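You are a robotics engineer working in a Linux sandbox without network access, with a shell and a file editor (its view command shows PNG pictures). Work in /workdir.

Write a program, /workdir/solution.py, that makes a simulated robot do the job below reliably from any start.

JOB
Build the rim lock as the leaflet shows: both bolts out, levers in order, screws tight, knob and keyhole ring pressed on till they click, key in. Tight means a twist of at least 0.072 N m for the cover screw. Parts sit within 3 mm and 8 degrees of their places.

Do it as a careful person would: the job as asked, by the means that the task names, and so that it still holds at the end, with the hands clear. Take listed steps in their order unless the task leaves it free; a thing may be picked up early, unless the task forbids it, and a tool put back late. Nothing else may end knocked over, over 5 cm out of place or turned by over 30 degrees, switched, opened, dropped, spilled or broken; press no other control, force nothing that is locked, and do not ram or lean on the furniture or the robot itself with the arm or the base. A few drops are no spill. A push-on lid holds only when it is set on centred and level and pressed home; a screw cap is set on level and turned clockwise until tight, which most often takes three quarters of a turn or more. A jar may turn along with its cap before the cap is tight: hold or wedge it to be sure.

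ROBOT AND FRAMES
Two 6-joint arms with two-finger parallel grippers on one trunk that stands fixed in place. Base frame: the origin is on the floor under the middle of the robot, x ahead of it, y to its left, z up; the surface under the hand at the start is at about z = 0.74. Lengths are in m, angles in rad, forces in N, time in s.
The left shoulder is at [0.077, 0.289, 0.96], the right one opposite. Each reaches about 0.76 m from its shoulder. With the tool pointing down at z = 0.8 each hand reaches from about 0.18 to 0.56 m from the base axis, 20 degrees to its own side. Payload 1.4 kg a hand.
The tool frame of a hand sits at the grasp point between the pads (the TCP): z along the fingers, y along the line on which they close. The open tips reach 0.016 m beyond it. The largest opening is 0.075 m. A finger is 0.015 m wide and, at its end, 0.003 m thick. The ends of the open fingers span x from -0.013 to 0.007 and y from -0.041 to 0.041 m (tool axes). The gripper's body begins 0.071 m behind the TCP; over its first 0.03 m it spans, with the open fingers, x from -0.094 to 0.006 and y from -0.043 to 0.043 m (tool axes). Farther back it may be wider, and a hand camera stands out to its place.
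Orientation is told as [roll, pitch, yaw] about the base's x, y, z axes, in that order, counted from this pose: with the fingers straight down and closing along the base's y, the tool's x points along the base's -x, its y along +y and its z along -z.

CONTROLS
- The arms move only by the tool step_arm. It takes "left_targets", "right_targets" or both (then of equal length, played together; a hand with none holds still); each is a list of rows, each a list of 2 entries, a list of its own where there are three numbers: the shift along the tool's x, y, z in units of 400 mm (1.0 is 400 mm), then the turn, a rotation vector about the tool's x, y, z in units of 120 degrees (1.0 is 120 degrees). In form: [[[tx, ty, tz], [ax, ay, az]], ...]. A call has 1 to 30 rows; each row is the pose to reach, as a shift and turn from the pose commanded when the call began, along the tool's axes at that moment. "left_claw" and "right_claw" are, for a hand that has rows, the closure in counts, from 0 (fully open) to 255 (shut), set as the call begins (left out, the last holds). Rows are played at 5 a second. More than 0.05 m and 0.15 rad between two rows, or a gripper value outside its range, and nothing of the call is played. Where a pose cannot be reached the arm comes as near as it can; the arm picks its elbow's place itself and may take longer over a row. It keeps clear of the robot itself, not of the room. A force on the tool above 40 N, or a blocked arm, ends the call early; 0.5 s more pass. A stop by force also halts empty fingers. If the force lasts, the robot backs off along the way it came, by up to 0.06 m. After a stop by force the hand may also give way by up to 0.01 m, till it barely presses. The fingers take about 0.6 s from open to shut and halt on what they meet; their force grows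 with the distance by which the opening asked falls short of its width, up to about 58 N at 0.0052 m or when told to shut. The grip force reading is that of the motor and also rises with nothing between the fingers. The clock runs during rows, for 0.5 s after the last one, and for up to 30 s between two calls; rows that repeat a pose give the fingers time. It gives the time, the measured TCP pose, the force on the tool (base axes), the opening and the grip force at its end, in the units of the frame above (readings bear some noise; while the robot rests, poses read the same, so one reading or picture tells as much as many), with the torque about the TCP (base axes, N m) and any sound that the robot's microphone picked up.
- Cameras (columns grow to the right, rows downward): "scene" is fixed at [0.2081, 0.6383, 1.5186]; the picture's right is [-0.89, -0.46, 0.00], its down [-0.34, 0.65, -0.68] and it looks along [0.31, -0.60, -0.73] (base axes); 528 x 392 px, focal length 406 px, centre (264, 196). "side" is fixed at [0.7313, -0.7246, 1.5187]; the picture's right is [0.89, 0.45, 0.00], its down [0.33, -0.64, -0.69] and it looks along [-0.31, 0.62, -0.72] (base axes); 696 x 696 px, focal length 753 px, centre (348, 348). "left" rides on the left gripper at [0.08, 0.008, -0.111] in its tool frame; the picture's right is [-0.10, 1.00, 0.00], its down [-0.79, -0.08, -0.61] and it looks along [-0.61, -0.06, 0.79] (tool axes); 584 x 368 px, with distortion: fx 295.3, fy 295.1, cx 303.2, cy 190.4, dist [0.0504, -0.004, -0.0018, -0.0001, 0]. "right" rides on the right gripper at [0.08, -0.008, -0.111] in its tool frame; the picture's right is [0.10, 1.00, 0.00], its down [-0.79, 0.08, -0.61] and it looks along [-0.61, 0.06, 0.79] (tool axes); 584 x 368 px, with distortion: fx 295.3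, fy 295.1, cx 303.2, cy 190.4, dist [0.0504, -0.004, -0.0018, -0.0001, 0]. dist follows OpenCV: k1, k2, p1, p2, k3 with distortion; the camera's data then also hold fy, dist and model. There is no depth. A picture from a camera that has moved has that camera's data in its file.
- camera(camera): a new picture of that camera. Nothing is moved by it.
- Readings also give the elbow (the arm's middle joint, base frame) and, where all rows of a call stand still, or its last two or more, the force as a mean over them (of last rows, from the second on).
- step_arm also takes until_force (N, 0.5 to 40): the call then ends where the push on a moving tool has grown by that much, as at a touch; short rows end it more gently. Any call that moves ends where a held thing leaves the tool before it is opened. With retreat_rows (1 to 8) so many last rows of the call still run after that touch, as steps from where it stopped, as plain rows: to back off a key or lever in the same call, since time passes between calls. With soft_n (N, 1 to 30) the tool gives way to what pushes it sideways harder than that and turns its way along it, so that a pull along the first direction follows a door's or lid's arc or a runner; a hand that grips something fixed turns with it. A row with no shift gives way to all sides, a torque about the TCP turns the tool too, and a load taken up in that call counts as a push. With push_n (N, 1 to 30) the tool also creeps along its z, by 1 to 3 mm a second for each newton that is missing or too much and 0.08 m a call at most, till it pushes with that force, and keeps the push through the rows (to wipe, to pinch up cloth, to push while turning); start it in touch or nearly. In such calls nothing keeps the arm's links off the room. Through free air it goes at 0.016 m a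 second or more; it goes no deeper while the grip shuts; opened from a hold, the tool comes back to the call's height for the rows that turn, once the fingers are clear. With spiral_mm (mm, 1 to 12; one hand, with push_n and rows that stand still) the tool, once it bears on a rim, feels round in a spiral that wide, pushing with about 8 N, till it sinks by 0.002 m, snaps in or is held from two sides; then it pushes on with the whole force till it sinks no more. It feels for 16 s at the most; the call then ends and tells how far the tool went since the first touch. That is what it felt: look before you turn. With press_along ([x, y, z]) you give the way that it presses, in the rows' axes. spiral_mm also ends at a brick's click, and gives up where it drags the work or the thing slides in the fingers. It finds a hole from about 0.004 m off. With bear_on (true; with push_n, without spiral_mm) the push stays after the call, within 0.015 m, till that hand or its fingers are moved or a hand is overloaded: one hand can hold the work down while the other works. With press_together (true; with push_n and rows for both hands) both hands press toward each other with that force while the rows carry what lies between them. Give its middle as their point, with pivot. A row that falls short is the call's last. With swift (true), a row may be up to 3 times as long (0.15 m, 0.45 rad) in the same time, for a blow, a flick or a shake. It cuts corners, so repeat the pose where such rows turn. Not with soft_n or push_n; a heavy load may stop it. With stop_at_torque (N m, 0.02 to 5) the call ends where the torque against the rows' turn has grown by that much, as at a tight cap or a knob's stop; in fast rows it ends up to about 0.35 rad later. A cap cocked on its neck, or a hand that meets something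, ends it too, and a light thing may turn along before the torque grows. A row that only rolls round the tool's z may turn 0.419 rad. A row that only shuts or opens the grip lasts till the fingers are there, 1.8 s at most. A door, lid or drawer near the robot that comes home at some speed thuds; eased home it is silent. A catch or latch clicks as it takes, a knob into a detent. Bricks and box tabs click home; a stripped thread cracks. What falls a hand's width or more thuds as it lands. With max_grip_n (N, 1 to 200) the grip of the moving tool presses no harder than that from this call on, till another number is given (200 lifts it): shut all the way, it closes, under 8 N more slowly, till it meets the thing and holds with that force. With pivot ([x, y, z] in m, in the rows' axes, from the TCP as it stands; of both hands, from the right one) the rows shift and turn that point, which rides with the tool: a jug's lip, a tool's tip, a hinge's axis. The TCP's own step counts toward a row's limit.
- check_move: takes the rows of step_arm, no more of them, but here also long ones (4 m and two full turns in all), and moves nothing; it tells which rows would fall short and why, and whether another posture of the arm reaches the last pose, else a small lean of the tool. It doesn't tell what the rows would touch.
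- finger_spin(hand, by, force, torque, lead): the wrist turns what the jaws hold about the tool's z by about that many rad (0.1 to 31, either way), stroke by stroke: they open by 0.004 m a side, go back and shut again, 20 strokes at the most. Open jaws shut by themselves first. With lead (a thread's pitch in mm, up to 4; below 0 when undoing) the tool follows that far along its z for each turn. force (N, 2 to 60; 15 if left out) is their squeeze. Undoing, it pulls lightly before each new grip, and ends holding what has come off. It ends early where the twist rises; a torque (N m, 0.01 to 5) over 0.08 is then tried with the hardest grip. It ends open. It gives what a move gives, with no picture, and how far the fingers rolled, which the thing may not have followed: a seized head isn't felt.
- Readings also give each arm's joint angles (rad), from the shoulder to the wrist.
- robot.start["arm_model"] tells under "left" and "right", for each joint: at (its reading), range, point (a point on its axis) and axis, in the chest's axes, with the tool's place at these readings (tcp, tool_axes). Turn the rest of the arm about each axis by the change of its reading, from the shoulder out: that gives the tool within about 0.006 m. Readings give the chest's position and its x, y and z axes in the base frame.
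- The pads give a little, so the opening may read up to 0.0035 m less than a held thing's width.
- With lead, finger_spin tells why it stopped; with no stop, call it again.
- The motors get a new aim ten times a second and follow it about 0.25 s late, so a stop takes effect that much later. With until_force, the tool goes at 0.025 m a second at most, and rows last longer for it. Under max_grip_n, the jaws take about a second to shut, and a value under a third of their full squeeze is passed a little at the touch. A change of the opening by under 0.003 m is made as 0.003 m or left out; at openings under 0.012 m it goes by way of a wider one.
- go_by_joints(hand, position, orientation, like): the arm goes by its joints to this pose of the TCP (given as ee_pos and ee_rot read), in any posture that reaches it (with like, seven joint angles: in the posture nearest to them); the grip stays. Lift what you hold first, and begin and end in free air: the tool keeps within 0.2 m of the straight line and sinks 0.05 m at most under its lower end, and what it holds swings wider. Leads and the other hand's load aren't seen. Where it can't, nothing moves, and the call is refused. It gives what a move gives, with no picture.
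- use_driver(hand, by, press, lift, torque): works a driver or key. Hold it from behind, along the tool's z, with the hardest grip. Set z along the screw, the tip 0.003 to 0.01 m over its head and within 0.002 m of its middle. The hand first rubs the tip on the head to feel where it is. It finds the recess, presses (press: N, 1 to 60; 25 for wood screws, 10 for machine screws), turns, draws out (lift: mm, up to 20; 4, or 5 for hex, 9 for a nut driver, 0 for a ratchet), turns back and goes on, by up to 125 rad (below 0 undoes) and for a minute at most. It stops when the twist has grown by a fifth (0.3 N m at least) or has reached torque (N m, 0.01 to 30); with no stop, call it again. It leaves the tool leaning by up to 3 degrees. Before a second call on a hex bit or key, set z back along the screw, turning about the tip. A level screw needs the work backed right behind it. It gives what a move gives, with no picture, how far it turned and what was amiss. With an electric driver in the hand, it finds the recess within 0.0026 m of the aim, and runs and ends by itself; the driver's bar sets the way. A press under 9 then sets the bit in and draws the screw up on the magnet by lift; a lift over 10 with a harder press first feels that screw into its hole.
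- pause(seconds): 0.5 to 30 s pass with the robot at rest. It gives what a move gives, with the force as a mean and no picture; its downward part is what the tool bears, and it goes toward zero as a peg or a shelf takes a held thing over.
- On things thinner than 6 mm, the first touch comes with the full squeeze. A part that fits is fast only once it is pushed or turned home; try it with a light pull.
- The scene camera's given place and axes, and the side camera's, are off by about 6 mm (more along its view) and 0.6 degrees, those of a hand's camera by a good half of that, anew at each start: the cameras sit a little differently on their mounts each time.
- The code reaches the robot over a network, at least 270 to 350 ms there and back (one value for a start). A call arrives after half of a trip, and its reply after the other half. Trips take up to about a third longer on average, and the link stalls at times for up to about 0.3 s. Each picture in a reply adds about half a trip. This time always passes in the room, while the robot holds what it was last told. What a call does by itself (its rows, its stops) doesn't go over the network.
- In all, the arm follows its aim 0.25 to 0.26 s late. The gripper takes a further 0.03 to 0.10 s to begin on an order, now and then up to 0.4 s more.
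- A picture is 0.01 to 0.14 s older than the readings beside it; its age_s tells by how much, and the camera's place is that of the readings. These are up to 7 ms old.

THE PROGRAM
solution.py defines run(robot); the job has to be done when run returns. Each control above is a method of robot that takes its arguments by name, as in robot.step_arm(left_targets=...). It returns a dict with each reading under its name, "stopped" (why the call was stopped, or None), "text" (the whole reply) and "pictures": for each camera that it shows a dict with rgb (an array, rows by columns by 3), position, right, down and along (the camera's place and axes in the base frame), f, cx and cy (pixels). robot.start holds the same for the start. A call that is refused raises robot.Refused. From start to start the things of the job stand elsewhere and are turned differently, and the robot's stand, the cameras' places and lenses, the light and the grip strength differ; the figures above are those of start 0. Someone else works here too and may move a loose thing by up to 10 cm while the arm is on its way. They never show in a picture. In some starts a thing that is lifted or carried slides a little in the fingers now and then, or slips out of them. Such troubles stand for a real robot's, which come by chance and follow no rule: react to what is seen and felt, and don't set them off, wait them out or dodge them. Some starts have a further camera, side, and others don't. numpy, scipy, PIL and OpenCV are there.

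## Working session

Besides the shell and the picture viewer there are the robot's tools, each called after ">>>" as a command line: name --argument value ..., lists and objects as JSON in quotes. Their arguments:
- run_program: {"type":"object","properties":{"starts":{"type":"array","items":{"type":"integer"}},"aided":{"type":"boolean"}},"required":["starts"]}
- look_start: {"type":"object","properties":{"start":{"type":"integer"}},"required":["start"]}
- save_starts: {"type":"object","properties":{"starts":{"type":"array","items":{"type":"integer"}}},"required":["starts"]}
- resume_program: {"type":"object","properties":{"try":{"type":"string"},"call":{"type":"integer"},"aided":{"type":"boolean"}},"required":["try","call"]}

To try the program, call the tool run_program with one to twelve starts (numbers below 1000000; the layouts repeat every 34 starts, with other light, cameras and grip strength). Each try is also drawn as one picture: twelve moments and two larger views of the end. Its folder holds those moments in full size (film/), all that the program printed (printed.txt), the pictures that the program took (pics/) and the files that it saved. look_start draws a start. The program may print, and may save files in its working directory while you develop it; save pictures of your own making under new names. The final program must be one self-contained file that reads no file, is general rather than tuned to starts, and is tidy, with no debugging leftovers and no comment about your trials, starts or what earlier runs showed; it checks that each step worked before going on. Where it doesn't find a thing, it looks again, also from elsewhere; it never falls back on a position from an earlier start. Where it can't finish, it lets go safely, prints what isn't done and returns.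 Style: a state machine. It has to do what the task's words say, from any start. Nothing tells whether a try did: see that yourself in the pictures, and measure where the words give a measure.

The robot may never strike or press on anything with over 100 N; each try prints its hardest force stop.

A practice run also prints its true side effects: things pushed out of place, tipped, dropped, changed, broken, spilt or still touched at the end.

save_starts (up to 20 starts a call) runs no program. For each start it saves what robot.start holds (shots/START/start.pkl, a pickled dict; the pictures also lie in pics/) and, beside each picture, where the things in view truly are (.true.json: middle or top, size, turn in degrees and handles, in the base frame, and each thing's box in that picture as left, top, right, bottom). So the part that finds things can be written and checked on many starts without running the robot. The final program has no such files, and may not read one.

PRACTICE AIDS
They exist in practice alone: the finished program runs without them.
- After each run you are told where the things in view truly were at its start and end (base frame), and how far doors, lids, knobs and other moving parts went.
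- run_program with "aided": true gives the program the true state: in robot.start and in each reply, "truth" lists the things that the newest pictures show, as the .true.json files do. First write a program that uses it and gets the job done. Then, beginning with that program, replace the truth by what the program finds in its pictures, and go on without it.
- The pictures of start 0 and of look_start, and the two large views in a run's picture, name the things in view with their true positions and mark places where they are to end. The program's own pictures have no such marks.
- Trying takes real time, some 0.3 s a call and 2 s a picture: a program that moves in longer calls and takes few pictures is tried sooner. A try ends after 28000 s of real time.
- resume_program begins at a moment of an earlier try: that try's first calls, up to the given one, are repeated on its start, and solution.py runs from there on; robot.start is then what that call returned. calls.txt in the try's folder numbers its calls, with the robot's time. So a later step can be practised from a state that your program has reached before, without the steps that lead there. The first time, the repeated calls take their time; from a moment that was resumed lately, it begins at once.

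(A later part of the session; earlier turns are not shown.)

```bash
cd /workdir && cat src/j_plan.py src/k_hold.py src/k_screw.py
```

```text
# ---------------------------------------------------------------- choosing hands and grips

RELEASE = 3.5
HAND = hand_points(0)
SPREAD = hand_points(1) - HAND
SIGHT = np.linspace((80, 0, -111), (15, 0, 16), 10)
MARGIN = np.clip(-HAND[:, 2] - 10, 0, 35) / 5


def way_in(tools):
    """The direction from which the open hand comes to a thing that lies on the bench."""
    return unit(Z - 2 * tools[..., :3, 2])


def moved(tools, by):
    tools = tools.copy()
    tools[..., :3, 3] += by
    return tools


def hand_at(tools, openings):
    return apply_each(tools, HAND + SPREAD * np.asarray(openings)[..., None, None])


def spread_out(tools, costs, count):
    """Indices of up to so many cheap grips that differ in their attitudes."""
    costs, chosen = costs.copy(), []
    while len(chosen) < count and np.isfinite(costs).any():
        chosen.append(costs.argmin())
        likeness = (tools[:, :3, :3] * tools[chosen[-1], :3, :3]).sum((1, 2))
        costs += np.exp((likeness - 3) * 8)
        costs[chosen[-1]] = np.inf
    return np.array(chosen, int)


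@dataclass
class Plan:
    """A hand takes a part and puts it home, or sets it down at `stop`, or holds it out there for the other."""
    cost: float = np.inf
    arm: Arm = None
    grip: Grip = None
    stop: np.ndarray = None
    taker: Arm = None
    taker_grip: Grip = None


def cheapest(*plans):
    return min(plans, key=lambda plan: plan.cost, default=Plan())


class Planner:
    """Weighs all grips of a part by reach and clearance, for each hand and each way to its home."""
    RELAY, HANDOVER = 3.0, 3.5
    MEETING = np.array([330.0, 0.0, TABLE + 190])

    def __init__(self, bench, part):
        self.bench, self.part, self.others = bench, part, bench.others(part)
        grips = [g for g in part.grips if (part.shape.gap(hand_at(g.tool, g.width + g.slack)) - MARGIN).min() > 0.4]
        self.grips = [Grip(twin @ g.tool, g.width, g.slack, g.cost, g.final) for twin in part.twins for g in grips]
        self.tools, self.widths, self.slacks, self.own, final = (np.array([getattr(g, key) for g in self.grips])
                                                                 for key in ("tool", "width", "slack", "cost", "final"))
        self.own += part.shunned(self.tools)
        self.home = {}
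        for arm in bench.arms:
            costs = np.full(len(final), np.inf)
            costs[final] = self.home_costs(arm, self.tools[final], self.widths[final])
            self.home[arm] = np.tile(costs.reshape(len(part.twins), -1).min(0), len(part.twins))

    # ---- what a pose of the hand costs

    def reach_costs(self, arm, tools, rise):
        leeway = np.minimum(arm.leeway(tools), arm.leeway(moved(tools, rise)))
        return np.where(leeway > 2, 5 / np.maximum(leeway, 1) + 2.5 * (1 + tools[..., 2, 2]), np.inf)

    def costs(self, arm, tools, widths, slacks, rise, most=400):
        """The cost of each pose of the hand, which comes to it from `rise` away."""
        costs = self.reach_costs(arm, tools, rise)
        ok = np.isfinite(costs) & (platform_gap(apply_each(tools, SIGHT)) > 8).all(1)
        heights = tools[ok, 2, :3] @ HAND.T + tools[ok, 2, :3] @ SPREAD.T * widths[ok, None] + tools[ok, 2, 3:]
        ok[ok] = (heights - MARGIN > TABLE - 0.6).all(1)
        rise = np.broadcast_to(rise, (len(tools), 3))
        for some in np.array_split(np.flatnonzero(ok), ok.sum() // most + 1):
            points = hand_at(tools[some], (widths + slacks)[some])
            free = ((self.bench.clutter.leaflet_gap(points) > MARGIN) & (platform_gap(points) > 25)).all(1)
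            room = np.min([(gaps(points + share * rise[some, None], self.others) - MARGIN).min(1)
                           for share in (0, 0.2, 0.5)], axis=0)
            cluttered = (self.bench.clutter.gap(points) < MARGIN + 1).mean(1)
            costs[some] += np.where(free & (room > 0), np.maximum(3 - room, 0) ** 2 / 4, np.inf) + 4 * np.sqrt(cluttered)
        return np.where(ok, costs, np.inf)

    def home_costs(self, arm, tools, widths):
        home = shifted(self.bench.case.where @ self.part.home, Z * self.part.drop)
        steepness = unit(apply_each(home @ tools, SIGHT[:1])[:, 0] - apply(home, self.part.tip))[:, 2]
        return self.costs(arm, home @ tools, widths, RELEASE, Z * (self.part.entry + 15)) + 2 * (1 - steepness)

    def pick_costs(self, arm, where, among=slice(None)):
        tools = where @ self.tools[among]
        return self.costs(arm, tools, self.widths[among], self.slacks[among], 30 * way_in(tools)) + self.own[among]

    def down_costs(self, arm, places, tools, widths):
        """What it costs to set the part down in some grips, and by how much it falls as the fingers touch first."""
        falls = np.maximum(TABLE - hand_at(places @ tools, widths)[..., 2].min(1), 0)
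        return self.costs(arm, moved(places @ tools, falls[:, None] * Z), widths, 8, 35 * Z) + falls / 3, falls

    # ---- the ways home

    def without_stop(self, picks):
        plans = []
        for arm, costs in picks.items():
            g = np.argmin(costs + self.home[arm])
            plans.append(Plan(costs[g] + self.home[arm][g], arm, self.grips[g]))
        return cheapest(*plans)

    def handovers(self, arm, among):
        """For each of some grips, the best plan that passes the part on to the other hand."""
        taker = next(other for other in self.bench.arms if other is not arm)
        onward = self.home[taker] + self.own
        takes = spread_out(self.tools, onward, 40)
        attitudes = Rotation.random(700, random_state=0).as_matrix()
        stops = np.array([pose(self.MEETING - r @ self.part.shape.centre, r) for r in attitudes])
        give, take = (self.reach_costs(a, t := stops[:, None] @ self.tools[k], -45 * t[..., :3, 2])
                      + 3 * np.maximum(a.sign * t[..., 1, 2] + 0.4, 0) for a, k in ((arm, among), (taker, takes)))
        plans = []
        for column, g in enumerate(among):
            giver = [(shape, self.tools[g] @ where) for shape, where in hand_shapes(self.widths[g] + RELEASE)]
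            room = np.min([(gaps(hand_at(self.tools[takes] @ pose(-Z * back), (self.widths + self.slacks)[takes]), giver)
                            - MARGIN).min(1, initial=99) for back in (0, 15)], axis=0)
            total = give[:, column, None] + take + onward[takes] + np.where(room > 0.5, 3 / np.maximum(room, 0.5), np.inf)
            plans.append(Plan())
            if np.isfinite(total).any():
                stop, t = np.unravel_index(total.argmin(), total.shape)
                plans[-1] = Plan(total.min() + self.HANDOVER, arm, self.grips[g], stops[stop], taker, self.grips[takes[t]])
        return plans

    def with_handover(self, picks):
        plans = []
        for arm, costs in picks.items():
            among = spread_out(self.tools, costs, 25)
            for g, plan in zip(among, self.handovers(arm, among)):
                plan.cost += costs[g]
                plans.append(plan)
        return cheapest(*plans)

    def free_places(self, rest):
        """Poses on the table, in one attitude, with room all round."""
        rng = np.random.default_rng(len(self.part.failed_grips))
        places = np.array([flat(x, y, TABLE, yaw) @ rest for x, y, yaw in rng.uniform((250, -400, 0), (520, 400, 360), (2500, 3))])
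        points = apply_each(places, self.part.shape.some(60))
        room = np.minimum(gaps(points, self.others), self.bench.clutter.gap(points)).min(1)
        return places[(room > min(11, room.max() - 0.1)) & (points[..., 0].min(1) > 225)][:600]

    def with_relay(self, picks, rest, onward):
        """The best plan that sets the part down, in that attitude, where a hand can take it better."""
        places = self.free_places(rest)
        upright = 3 * (1 + (rest @ self.tools)[:, 2, 2])
        firsts = {arm: spread_out(self.tools, costs + upright, 30) for arm, costs in picks.items()}
        seconds = {arm: spread_out(self.tools, costs + self.own + upright, 40) for arm, costs in onward.items()}
        rough = sum(np.min([(self.reach_costs(arm, places[:, None] @ self.tools[among], 45 * Z) + costs[arm][among])
                            .min(1, initial=np.inf) for arm, among in side.items()], axis=0)
                    for side, costs in ((firsts, picks), (seconds, onward)))
        best = Plan()
        for place in places[np.argsort(rough)[:25]]:
            again = min((self.pick_costs(arm, place, among) + onward[arm][among]).min(initial=np.inf)
                        for arm, among in seconds.items())
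            for arm, among in firsts.items():
                costs, falls = self.down_costs(arm, place, self.tools[among], self.widths[among])
                total = picks[arm][among] + costs + again + self.RELAY
                if total.min(initial=np.inf) < best.cost:
                    k = total.argmin()
                    best = Plan(total[k], arm, self.grips[among[k]], shifted(place, falls[k] * Z))
        return best

    def best(self):
        part = self.part
        picks = {arm: self.pick_costs(arm, part.where) for arm in self.bench.arms}
        upright = lying(part.shape, part.rests[0][:3, :3])
        plan = self.without_stop(picks)
        if plan.cost > self.RELAY + 1.5:
            plan = cheapest(plan, self.with_relay(picks, upright, self.home))
        if plan.cost > self.HANDOVER + 3:
            plan = cheapest(plan, self.with_handover(picks))
        if not np.isfinite(plan.cost):
            rest = lying(part.shape, part.where[:3, :3])
            onward = {arm: np.full(len(self.grips), np.inf) for arm in self.bench.arms}
            for arm, costs in onward.items():
                among = spread_out(self.tools, self.own + 10 * (1 + (rest @ self.tools)[:, 2, 2]), 25)
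                costs[among] = [p.cost for p in self.handovers(arm, among)]
            plan = self.with_relay(picks, rest, onward)
        return plan

    def face_home(self, hold):
        """Takes the held part as that of its twins which goes home best, and tells whether it can go home at all."""
        in_hands = hold.in_hand @ self.part.twins
        costs = self.home_costs(hold.arm, np.linalg.inv(in_hands), np.full(len(in_hands), hold.grip.width))
        hold.in_hand = in_hands[costs.argmin()]
        return np.isfinite(costs.min())

    def way_down(self, hold):
        """A place on the table for a part that is in a hand, in its usual attitude if that can be."""
        for attitude in (self.part.rests[0], hold.where):
            places = self.free_places(lying(self.part.shape, attitude[:3, :3]))
            costs, falls = self.down_costs(hold.arm, places, inv(hold.in_hand), np.full(len(places), hold.arm.opening))
            if np.isfinite(costs).any():
                return shifted(places[costs.argmin()], falls[costs.argmin()] * Z)
        raise Setback(f"there is no place to set the {self.part.name} down")


# ---------------------------------------------------------------- a part in a hand

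def clipped(vector, length):
    return vector * min(1.0, length / (np.linalg.norm(vector) + 1e-9))


def track(match, guess, frame, doubt, *searches):
    """Score and pose of a thing that most likely lies at the guess, but may have moved within some ranges."""
    spreads = (1.5, 1, 0.7, 0.7)
    near = match.refine(guess, frame, doubt, spreads)
    best = match.score(near), near
    bar = 1.15 * best[0] + 0.03
    for ranges in searches:
        far = match.refine(match.search(guess, frame, *ranges), frame, 3 * doubt, spreads)
        if (score := match.score(far)) > bar:
            best, bar = (score, far), score
    return best


class Hold:
    """A part between the fingers of one hand."""
    PRELOAD = 5.0
    SPOTS = np.dstack(np.meshgrid(steps(4, 0.25), steps(4, 0.25)))
    BELIEF = 1 / (1 + (SPOTS ** 2).sum(-1) / 3) ** 2

    def __init__(self, bench, arm, part, grip, where):
        """Shuts the fingers on a part that is at `where`."""
        self.bench, self.arm, self.part, self.grip = bench, arm, part, grip
        off = inv(arm.tool) @ where @ grip.tool
        self.in_hand = pose(off[:3, 3] * (1, 0, 1), rot(rotvec(off[:3, :3]) * Y)) @ inv(grip.tool)
        if grip.width < 13:
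            arm.set_opening(0, 3)
        arm.set_opening(0)

    @property
    def where(self):
        return self.arm.tool @ self.in_hand

    @property
    def firm(self):
        return max(self.grip.width - 4.5, 0.6) < self.arm.opening < self.grip.width + 2

    def tool_for(self, where):
        return where @ inv(self.in_hand)

    def inspect(self, view, cue):
        """Measures how the part sits in the fingers."""
        tool, where = self.arm.tool, self.where
        up = (where[:3, :3] @ self.part.home[2, :3]) if self.grip.final else Z
        frame = pose(apply(tool, Z * 10), np.c_[unit(np.cross(tool[:3, 1], up)), tool[:3, 1],
                                                unit(np.cross(np.cross(tool[:3, 1], up), tool[:3, 1]))])
        match = Match([view], self.part.shape, self.bench.others(self.part), cue)
        score, where = track(match, where, frame, sigmas((0.7, 0.4, 0.6), (0.7, 1.5, 1.5)),
                             (steps(6, 1), steps(1, 1), steps(6, 2), [0], steps(12, 2), steps(2, 2)),
                             (steps(2, 1), steps(1, 1), steps(2, 2), [0], steps(6, 2), steps(20, 1)))
        self.in_hand = inv(tool) @ where
        self.arm.load = apply(self.in_hand, self.part.shape.some(200))
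        self.part.where = None
        return score

    def bring(self, where, within):
        self.arm.settle(self.tool_for(where), within, apply(self.in_hand, self.part.tip))

    def offset(self, goal):
        return apply(self.where, self.part.tip) - apply(goal, self.part.tip)

    def sink(self, goal, slack):
        """Lets the part down by stages, with a light load, and tells whether it got down to the goal."""
        arm, tip = self.arm, apply(self.in_hand, self.part.tip)
        height, before = self.offset(goal)[2], np.inf
        while height > 0.3 and before - height > 1.2:
            arm.lower(arm.strain(tip)[2] - slack + min(height + 2, self.PRELOAD))
            height, before = self.offset(goal)[2], height
        return height < self.part.enough - self.part.drop

    def feel_in(self, goal, taps=16):
        """Sinks the part to the goal. Where it lands on a rim, it taps about for the way in."""
        arm, tip = self.arm, apply(self.in_hand, self.part.tip)
        slack, belief = arm.strain(tip)[2], self.BELIEF.copy()
        seated = self.sink(goal, slack)
        for _ in range(taps):
            if seated:
                break
            landed = self.offset(goal)
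            belief *= 1 - 0.8 * np.exp(-((self.SPOTS - landed[:2]) ** 2).sum(-1) / 0.6)
            spot = self.SPOTS.reshape(-1, 2)[ndimage.gaussian_filter(belief, 1.5).argmax()]
            arm.hop(shifted(arm.aim, np.r_[clipped(spot - landed[:2], 2.5), 0]), self.PRELOAD + 4)
            seated = self.offset(goal)[2] < max(landed[2] - 1.5, self.part.enough - self.part.drop) and self.sink(goal, slack)
        return seated

    def let_go(self, way):
        """Opens the fingers as far as there is room, and takes them away."""
        arm = self.arm
        self.part.where = self.where
        openings = np.minimum(self.grip.width + np.arange(RELEASE, 12, 1.5), WIDEST)
        room = gaps(hand_at(arm.tool[None], openings), self.bench.others(self.part)).min(1)
        arm.set_opening(openings[np.argmax(np.minimum(room, (openings - self.grip.width) / 2))])
        arm.unload()
        arm.move(shifted(arm.tool, way), 8.0)


# ---------------------------------------------------------------- turning a screw with the fingers

class Spinner:
    """One hand, upright over a screw that stands in its hole."""
    YAWS = np.arange(360, -360, -7.5)
    PITCH, TIGHT = 0.8, 0.11
    OPEN, SHUT = 19.0, 6.5

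    def __init__(self, bench, screw):
        self.bench, self.screw = bench, screw
        self.home = bench.case.where @ screw.home
        self.arm = bench.use(max(bench.arms, key=lambda arm: len(self.sweep(arm))))
        self.yaws = self.sweep(self.arm)
        if len(self.yaws) < 8:
            raise Setback(f"no hand can turn the {screw.name}")

    def tools(self, yaws):
        """Poses with the fingertips round the head, just above the cover."""
        return np.array([pose(apply(self.home, Z * 30.4), turn(Z, yaw) @ HAND_DOWN) for yaw in yaws])

    def sweep(self, arm):
        """The longest clockwise run of yaws that an arm can go through."""
        tools = self.tools(self.YAWS)
        runs, count = ndimage.label(np.minimum(arm.leeway(tools), arm.leeway(moved(tools, 18 * Z))) > 3)
        return max((self.YAWS[runs == k + 1] for k in range(count)), key=len, default=[])

    def measure(self):
        """Looks at the screw, and tells how far it stands above its seat."""
        self.arm.set_opening(self.OPEN)
        self.arm.travel(shifted(self.tools(self.yaws)[0], 14 * Z))
        view = self.arm.look()
        self.home = self.bench.sight_lock(view, self.screw, self.screw.where) @ self.screw.home
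        guess = shifted(self.home, Z * (self.screw.where - self.home)[2, 3])
        score, self.screw.where = track(Match([view], SCREW, self.bench.others(self.screw)), guess, self.home,
                                        sigmas((0.4, 0.4, 2), (3, 3, 0.1)), ([0], [0], steps(8, 1), [0], [0], [0]))
        if score < 0.25:
            raise Setback(f"the {self.screw.name} is not in its hole")
        return (self.screw.where - self.home)[2, 3]

    def run_down(self, depth):
        """Turns the screw in, stroke by stroke, by about that depth or till it grows stiff."""
        arm, tools = self.arm, self.tools(self.yaws)
        aims = [arm.aim_for(tool, arm.reading_for(before)) for before, tool in zip(tools, tools[1:])]
        arm.land(tools[0], Z, 10)
        start = arm.aim
        for _ in range(int(depth / self.PITCH * len(self.YAWS) / 2 / len(aims)) + 1):
            start = shifted(start, 0.7 * twist_between(arm.tool, tools[0], 16 * Z)[:3])
            arm.set_opening(self.SHUT)
            gripped = arm.opening > self.SHUT + 0.3
            stiff = gripped and not arm.try_play(aims, stop_at_torque=self.TIGHT + 0.04)
            arm.set_opening(self.OPEN)
            if stiff or not gripped:
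                break
            arm.play([shifted(aim, 4 * Z) for aim in (*aims[::-3], start, start)], swift=True)
            arm.play([shifted(start, 2 * Z), start])
        arm.move(shifted(arm.tool, 14 * Z))

    def tighten(self):
        """Turns on with the wrist's own feel for the twist, and tells whether that rose to the full torque."""
        arm = self.arm
        arm.land(self.tools(self.yaws)[0], Z, 10)
        arm.take(arm.robot.finger_spin(hand=arm.side, by=2.0, force=20, torque=self.TIGHT, lead=self.PITCH))
        tight = "rose to the torque" in arm.reply["text"]
        arm.lose_aim()
        arm.move(shifted(arm.tool, 16 * Z))
        return tight
```

```bash
cd /workdir && cat src/b_shape.py src/c_shapes.py
```

```text
# ---------------------------------------------------------------- solid shapes

def arc(x, y, radius, start=0, end=360):
    count = max(3, int(abs(end - start) / 15) + 1)
    angles = np.radians(np.linspace(start, end, count))
    points = np.c_[x + radius * np.cos(angles), y + radius * np.sin(angles)]
    return [tuple(p) for p in (points[:-1] if abs(end - start) == 360 else points)]


def rect(x0, x1, y0, y1, radius=0.0):
    if not radius:
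        return [(x0, y0), (x1, y0), (x1, y1), (x0, y1)]
    r = radius
    return (arc(x0 + r, y0 + r, r, 180, 270) + arc(x1 - r, y0 + r, r, 270, 360)
            + arc(x1 - r, y1 - r, r, 0, 90) + arc(x0 + r, y1 - r, r, 90, 180))


def encloses(loop, u, v):
    inside = np.zeros(np.broadcast(u, v).shape, bool)
    for (u0, v0), (u1, v1) in zip(loop, np.roll(loop, -1, 0)):
        if v0 != v1:
            inside ^= ((v0 > v) != (v1 > v)) & (u < u0 + (v - v0) * (u1 - u0) / (v1 - v0))
    return inside


def sides(loop):
    """Yields each side of a loop with its outward normal and that of the side before."""
    ends = np.roll(loop, -1, 0)
    normals = unit((ends - loop)[:, ::-1] * (1, -1))
    return zip(loop, ends, normals, np.roll(normals, 1, 0))


def between(a, b, spacing=1.0):
    count = max(1, round(np.linalg.norm(b - a) / spacing))
    return a + (b - a) * ((np.arange(count) + 0.5) / count)[:, None]


def crease(a, b, normal, other):
    """Rows of point, tangent and the normals of the two faces that meet there."""
    a, b = np.asarray(a, float), np.asarray(b, float)
    return [np.r_[p, unit(b - a), normal, other] for p in between(a, b)]


class Prism:
    """An outline (anticlockwise) with holes, drawn out along z."""

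    def __init__(self, outline, z0, z1, holes=()):
        self.loops = [np.array(outline, float)] + [np.array(h, float)[::-1] for h in holes]
        self.low = np.r_[self.loops[0].min(0), z0]
        self.high = np.r_[self.loops[0].max(0), z1]

    def contains(self, x, y, z):
        inside = np.logical_xor.reduce([encloses(loop, x, y) for loop in self.loops])
        return inside & (z > self.low[2]) & (z < self.high[2])

    def corners(self):
        return np.array([(*p, z) for p in self.loops[0] for z in (self.low[2], self.high[2])])

    def creases(self):
        z0, z1 = self.low[2], self.high[2]
        rows = []
        for a, b, normal, before in itertools.chain(*map(sides, self.loops)):
            rows += crease([*a, z1], [*b, z1], [*normal, 0], Z)
            rows += crease([*a, z0], [*b, z0], [*normal, 0], -Z)
            if normal @ before < 0.8:
                rows += crease([*a, z0], [*a, z1], [*normal, 0], [*before, 0])
        return rows

    def horizon(self, eye):
        return np.zeros((0, 9))


class Lathe:
    """A profile of (radius, z), anticlockwise, swept round an upright axis."""

    def __init__(self, profile, x=0.0, y=0.0):
        self.profile = np.array(profile, float)
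        self.centre = np.array([x, y, 0.0])
        radius = self.profile[:, 0].max()
        self.low = self.centre + (-radius, -radius, self.profile[:, 1].min())
        self.high = self.centre + (radius, radius, self.profile[:, 1].max())
        self.skin = np.array([[*p, *normal] for a, b, normal, _ in sides(self.profile)
                              for p in between(a, b) if abs(normal[0]) > 0.05 and p[0] > 0])

    def contains(self, x, y, z):
        return encloses(self.profile, np.hypot(x - self.centre[0], y - self.centre[1]) + 1e-6, z)

    def corners(self):
        return np.array([(*p, z) for radius, z in self.profile for p in arc(*self.centre[:2], radius)])

    def creases(self):
        rows = []
        for (radius, z), _, normal, before in sides(self.profile):
            if radius > 0 and normal @ before < 0.85:
                for a in np.linspace(0, 2 * np.pi, int(6.3 * radius) + 1, endpoint=False):
                    out = np.array([np.cos(a), np.sin(a), 0])
                    rows.append(np.r_[self.centre + out * radius + Z * z, -out[1], out[0], 0,
                                      out * normal[0] + Z * normal[1], out * before[0] + Z * before[1]])
        return rows

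    def horizon(self, eye):
        """Rows of point, tangent and normal where the surface turns away from the eye."""
        eye = eye - self.centre
        radius, z, n_out, n_up = self.skin.T
        cosine = (radius * n_out + (z - eye[2]) * n_up) / (n_out * (np.hypot(*eye[:2]) + 1e-6))
        keep = np.tile(np.abs(cosine) < 1, 2)
        swing = np.arccos(np.clip(cosine, -1, 1))
        a = (np.arctan2(eye[1], eye[0]) + np.r_[swing, -swing])[keep]
        radius, z, n_out, n_up = np.tile(self.skin, (2, 1))[keep].T[..., None]
        out = np.c_[np.cos(a), np.sin(a), 0 * a]
        points, normals = out * radius + Z * z, out * n_out + Z * n_up
        return np.c_[points + self.centre, unit(np.cross(normals, points - eye)), normals]


class Wire:
    """A round wire along a line of closely spaced points."""

    def __init__(self, points, radius):
        self.points, self.radius = np.array(points), radius
        self.low, self.high = self.points.min(0) - radius, self.points.max(0) + radius

    def contains(self, x, y, z):
        return np.any([(x - a) ** 2 + (y - b) ** 2 + (z - c) ** 2 < self.radius ** 2
                       for a, b, c in self.points], axis=0)

    def corners(self):
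        return self.points

    def creases(self):
        return []

    def horizon(self, eye):
        along = unit(np.gradient(self.points, axis=0))
        normals = unit(np.cross(along, eye - self.points))
        return np.vstack([np.c_[self.points + s * self.radius * normals, along, s * normals] for s in (1, -1)])


class Hull:
    """The convex hull of some points."""

    def __init__(self, points):
        self.hull = ConvexHull(points)
        self.low, self.high = self.hull.min_bound, self.hull.max_bound

    def contains(self, x, y, z):
        return np.all([a * x + b * y + c * z + d < 0 for a, b, c, d in self.hull.equations], axis=0)

    def corners(self):
        return self.hull.points

    def creases(self):
        rows, hull = [], self.hull
        for i, neighbours in enumerate(hull.neighbors):
            for k, j in enumerate(neighbours):
                if i < j and hull.equations[i, :3] @ hull.equations[j, :3] < 0.85:
                    a, b = hull.points[np.delete(hull.simplices[i], k)]
                    rows += crease(a, b, hull.equations[i, :3], hull.equations[j, :3])
        return rows

    def horizon(self, eye):
        return np.zeros((0, 9))


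def box(x0, x1, y0, y1, z0, z1):
    return Prism(rect(x0, x1, y0, y1), z0, z1)


def post(x, y, radius, z0, z1, bore=0.0, chamfer=0.0):
    top = [(radius, z1 - chamfer), (radius - chamfer, z1)] if chamfer else [(radius, z1)]
    return Lathe([(bore, z0), (radius, z0), *top, (bore, z1)], x, y)


class Shape:
    """A union of solids: its edges for the cameras, its voxels for hiding and clearance."""
    VOXEL = 0.5
    REACH = 12

    def __init__(self, *solids):
        self.solids = solids
        self.low = np.min([s.low for s in solids], axis=0)
        self.high = np.max([s.high for s in solids], axis=0)
        self.centre = (self.low + self.high) / 2
        self.radius = np.linalg.norm(self.high - self.centre)
        self.origin = np.floor(self.low) - 1
        self.voxels = np.zeros((np.ceil(self.high + 1 - self.origin) / self.VOXEL).astype(int), bool)
        for solid in solids:
            first, last = (((v - self.origin) / self.VOXEL).astype(int) for v in (solid.low, solid.high))
            block = tuple(slice(a, b + 1) for a, b in zip(first, last))
            self.voxels[block] |= solid.contains(*[o + (i + 0.5) * self.VOXEL
                                                   for o, i in zip(self.origin, np.ogrid[block])])
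        self.creases = self._outer_creases()
        self.corners = [solid.corners() for solid in solids]
        coarse = np.pad(self.voxels[::2, ::2, ::2], self.REACH)
        self.gaps = (ndimage.distance_transform_edt(~coarse) - 0.5).astype(np.float16)
        self.skin = np.argwhere(coarse & ~ndimage.binary_erosion(coarse)) - self.REACH + 0.25 + self.origin
        self.skin = self.skin[np.random.default_rng(0).permutation(len(self.skin))[:600]]

    def some(self, count):
        """Points spread over the surface."""
        return self.skin[:count]

    def _outer_creases(self):
        """Keeps the ridges and furrows of the union and drops the seams between solids."""
        rows = np.array([row for solid in self.solids for row in solid.creases()]).reshape(-1, 12)
        points, a, b = rows[:, :3], rows[:, 6:9], rows[:, 9:]
        across, out = unit(a - b), unit(a + b)
        filled = [np.any([s.contains(*(points + 0.2 * d).T) for s in self.solids], axis=0)
                  for d in (out, across, -across)]
        ridge = ~filled[0] & ~filled[1] & ~filled[2]
        furrow_a, furrow_b = filled[0] & ~filled[1] & filled[2], filled[0] & filled[1] & ~filled[2]
        rows[furrow_a, 9:] *= -1
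        rows[furrow_b, 6:9] *= -1
        return rows[ridge | furrow_a | furrow_b]

    def edges(self, eye):
        """Rows of point, tangent and outward direction of the edges that face the eye."""
        c = self.creases
        sight = unit(eye - c[:, :3])
        facing = np.maximum((c[:, 6:9] * sight).sum(1), (c[:, 9:] * sight).sum(1)) > 0.03
        c = c[facing]
        return np.vstack([np.c_[c[:, :6], unit(c[:, 6:9] + c[:, 9:])]] + [s.horizon(eye) for s in self.solids])

    def hides(self, points, eye):
        """Tells which of the points the shape hides from the eye."""
        sight = unit(eye - points) + 1e-9
        spans = (np.array([self.low, self.high])[:, None] - points) / sight
        enter, leave = np.maximum(spans.min(0).max(1), 0.5), spans.max(0).min(1)
        hidden = enter < leave
        if hidden.any():
            steps = np.arange(0, (leave - enter)[hidden].max(), 0.8)
            depth = np.minimum(enter[hidden, None] + steps, leave[hidden, None])
            cells = (points[hidden, None] - self.origin + sight[hidden, None] * depth[..., None]) / self.VOXEL
            hidden[hidden] = self.voxels[tuple(cells.astype(np.int32).T)].any(0)
        return hidden

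    def gap(self, points):
        """Distance of each point from the shape, cut off at REACH."""
        cells = np.rint(points - self.origin + self.REACH - 0.25).astype(int)
        near = ((cells >= 0) & (cells < self.gaps.shape)).all(-1)
        gaps = np.full(near.shape, float(self.REACH))
        gaps[near] = np.minimum(self.gaps[tuple(cells[near].T)], self.REACH)
        return gaps


def gaps(points, things):
    """The least distance of each point from some things, each given as a shape and its pose."""
    least = np.full(points.shape[:-1], float(Shape.REACH))
    low, high = (extreme(points.reshape(-1, 3), axis=0, initial=start) for extreme, start in ((np.min, 1e4), (np.max, -1e4)))
    for shape, where in things:
        middle, radius = apply(where, shape.centre), shape.radius + Shape.REACH
        if np.linalg.norm(middle - np.clip(middle, low, high)) < radius:
            near = ((points - middle) ** 2).sum(-1) < radius ** 2
            least[near] = np.minimum(least[near], shape.gap(apply(inv(where), points[near])))
    return least



# ---------------------------------------------------------------- the things on the bench
# The case's frame has its origin on the table, x toward the bolts and y toward the keyhole.

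PIVOT, HUB, KEYHOLE, RING_SEAT = (-18, 12), (-44, -18), (8, 33), (8, 37)
SCREW_HOLES, DOWELS = ((-60, 30), (58, 43)), ((-26, 46), (-66, -46))
LATCH_LINE, FLOOR, RIM, LID = -38, 12, 31, 34
WIDEST = 75.0
LEAFLET_FOOT, LEAFLET_SLOPE = 550, 0.55    # it leans back, and stands no nearer than that
# Sections through a finger, in the tool's frame: z, x from, x to, y from, y to.
FINGER = np.array([(16, -6.8, 5.1, 0, 2.8), (-11.6, -27.1, 6.3, 0, 6.7), (-50, -63.5, 6.3, 3, 22.5),
                   (-66, -63.5, 6.3, 3, 22.5)])


def case_shape():
    wall = (arc(73, 54, 2, 0, 90) + arc(-73, 54, 2, 90, 180) + arc(-73, -54, 2, 180, 270) + arc(73, -54, 2, 270, 360)
            + [(75, -48.9), (71, -48.9), (71, -52), (-71, -52), (-71, 52), (71, 52), (71, 24.9), (75, 24.9)])
    solids = [Prism(rect(-100, 100, -75, 75, 5), 0, 8), box(-89, -77, -20, 20, 8, 16),
              Prism(rect(-75, 75, -56, 56, 2), 8, FLOOR), Prism(wall, FLOOR, RIM), box(71, 75, -27.1, -0.9, FLOOR, RIM),
              post(*PIVOT, 2.7, FLOOR, 30.5, chamfer=0.6), post(-35.6, -48, 2, FLOOR, 26),
              post(*KEYHOLE, 6, FLOOR, 17, bore=3.9), post(*HUB, 12, FLOOR, 16, bore=10)]
    solids += [post(*xy, 5.9, FLOOR, RIM, bore=2.7) for xy in SCREW_HOLES]
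    solids += [post(*xy, 2.4, FLOOR, 35.2, chamfer=0.6) for xy in DOWELS]
    for s in (1, -1):
        solids += [box(x, x + 24, *sorted((s * 57.4, s * 70.2)), 8, 16) for x in (-64, 40)]
        solids += [box(26, 50, *sorted((LATCH_LINE + s * 6.8, LATCH_LINE + s * 10)), FLOOR, 19.5),
                   box(20, 26, *sorted((LATCH_LINE + s * 5.4, LATCH_LINE + s * 10)), FLOOR, 27)]
    return Shape(*solids)


def cover_shape():
    keyhole = arc(*KEYHOLE, 3.95, 127, 413) + [(10.4, 45.6), (5.6, 45.6)]
    holes = [arc(*xy, 3.1) for xy in SCREW_HOLES + DOWELS] + [keyhole, arc(*HUB, 6.25)]
    return Shape(Prism(rect(-75, 75, -56, 56, 2), 0, 3, holes), post(*HUB, 11.9, 3, 14.5, bore=6.25),
                 Prism(arc(*RING_SEAT, 11.9), 3, 7.2, [keyhole]))


def lever_shape():
    outline = (arc(0, 0, 9.5, 98, 262) + [(32.5, -14)] + arc(61, -11, 3, 270, 360) + arc(61, 11, 3, 0, 90)
               + [(33.5, 14), (30, 10.2), (26.5, 9.2), (23, 10.2), (20.3, 12.3)])
    return Shape(Prism(outline, 0, 3, [arc(0, 0, 3.35), rect(34.3, 41.8, -5.6, 5.6), rect(48.3, 56, -5.6, 5.6)]))


def key_shape():
    a = np.linspace(0, 2 * np.pi, 76)
    return Shape(post(0, 0, 3, 0, 63), box(-1.5, 1.5, 0, 11, 5.7, 17.7),
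                 Wire(np.c_[14.2 * np.sin(a), 0 * a, 73.5 - 9.7 * np.cos(a)], 1.8))


def knob_shape():
    a = np.radians(np.linspace(-90, 90, 25))
    return Shape(post(0, 0, 11.2, 0, 30), Lathe(np.c_[24.4 * np.cos(a), 32.3 + 16 * np.sin(a)]))


def finger_solids(side, gap=0.0):
    """One finger with its pad at y = gap."""
    corners = [[(x, side * (gap + y), z) for x in (x0, x1) for y in (y0, y1)] for z, x0, x1, y0, y1 in FINGER]
    return [Hull(a + b) for a, b in zip(corners, corners[1:])]


CASE, COVER, LEVER, KEY, KNOB = case_shape(), cover_shape(), lever_shape(), key_shape(), knob_shape()
RACK = Shape(box(-18, 72, -145, 145, 0, 6), box(14.8, 19.2, -140, 140, 6, 14), box(55, 59.5, -140, 140, 6, 14))
STAND = Shape(box(-60, 20, -22, 22, 0, 18), box(20, 100.5, -22, 22, 0, 11))
DEADBOLT = Shape(Prism(rect(-9.5, 70.5, -10, 10), 0, 3, [arc(0, 0, 3.6, 90, 270) + arc(13.5, 0, 3.6, -90, 90)]),
                 box(70.5, 106.6, -12, 12, 0, 16), box(49.8, 53.8, -2, 2, 3, 19))
LATCH = Shape(box(0, 5.2, -5, 5, 0, 15.5), box(5.2, 110.5, -5, 5, 0, 3.5),
              Prism([(110.5, -10), (132.4, -10), (144.5, 6), (144.5, 10), (110.5, 10)], 0, 16))
FOLLOWER = Shape(post(0, 0, 8.9, 0, 18, bore=7), Prism(arc(0, 0, 8), 0, 18, [rect(-4.5, 4.5, -4.5, 4.5)]),
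                 box(8, 31, -3.5, 3.5, 7, 12))
SPRING = Shape(post(0, 0, 5.6, -13.5, 13.5, bore=3.9))
SCREW = Shape(post(0, 0, 2.45, 0, 14), post(0, 0, 4.4, 14, 17.8, chamfer=0.6))
SPINDLE = Shape(box(-4, 4, -4, 4, 0, 34), post(0, 0, 3.85, 34, 54, chamfer=1))
ROSE = Shape(Lathe([(12.45, 0), (23, 0), (23, 2.2), (20.9, 4.9), (17, 7.2), (12.45, 7.6)]))
RING = Shape(post(0, 0, 16, 0, 9, bore=12.7))
FINGERS = {side: Shape(*finger_solids(side)) for side in (1, -1)}
OPEN_JAWS = Shape(*finger_solids(1, WIDEST / 2), *finger_solids(-1, WIDEST / 2))
PALM = Shape(box(-94, 9, -46, 46, -100, -50))
```

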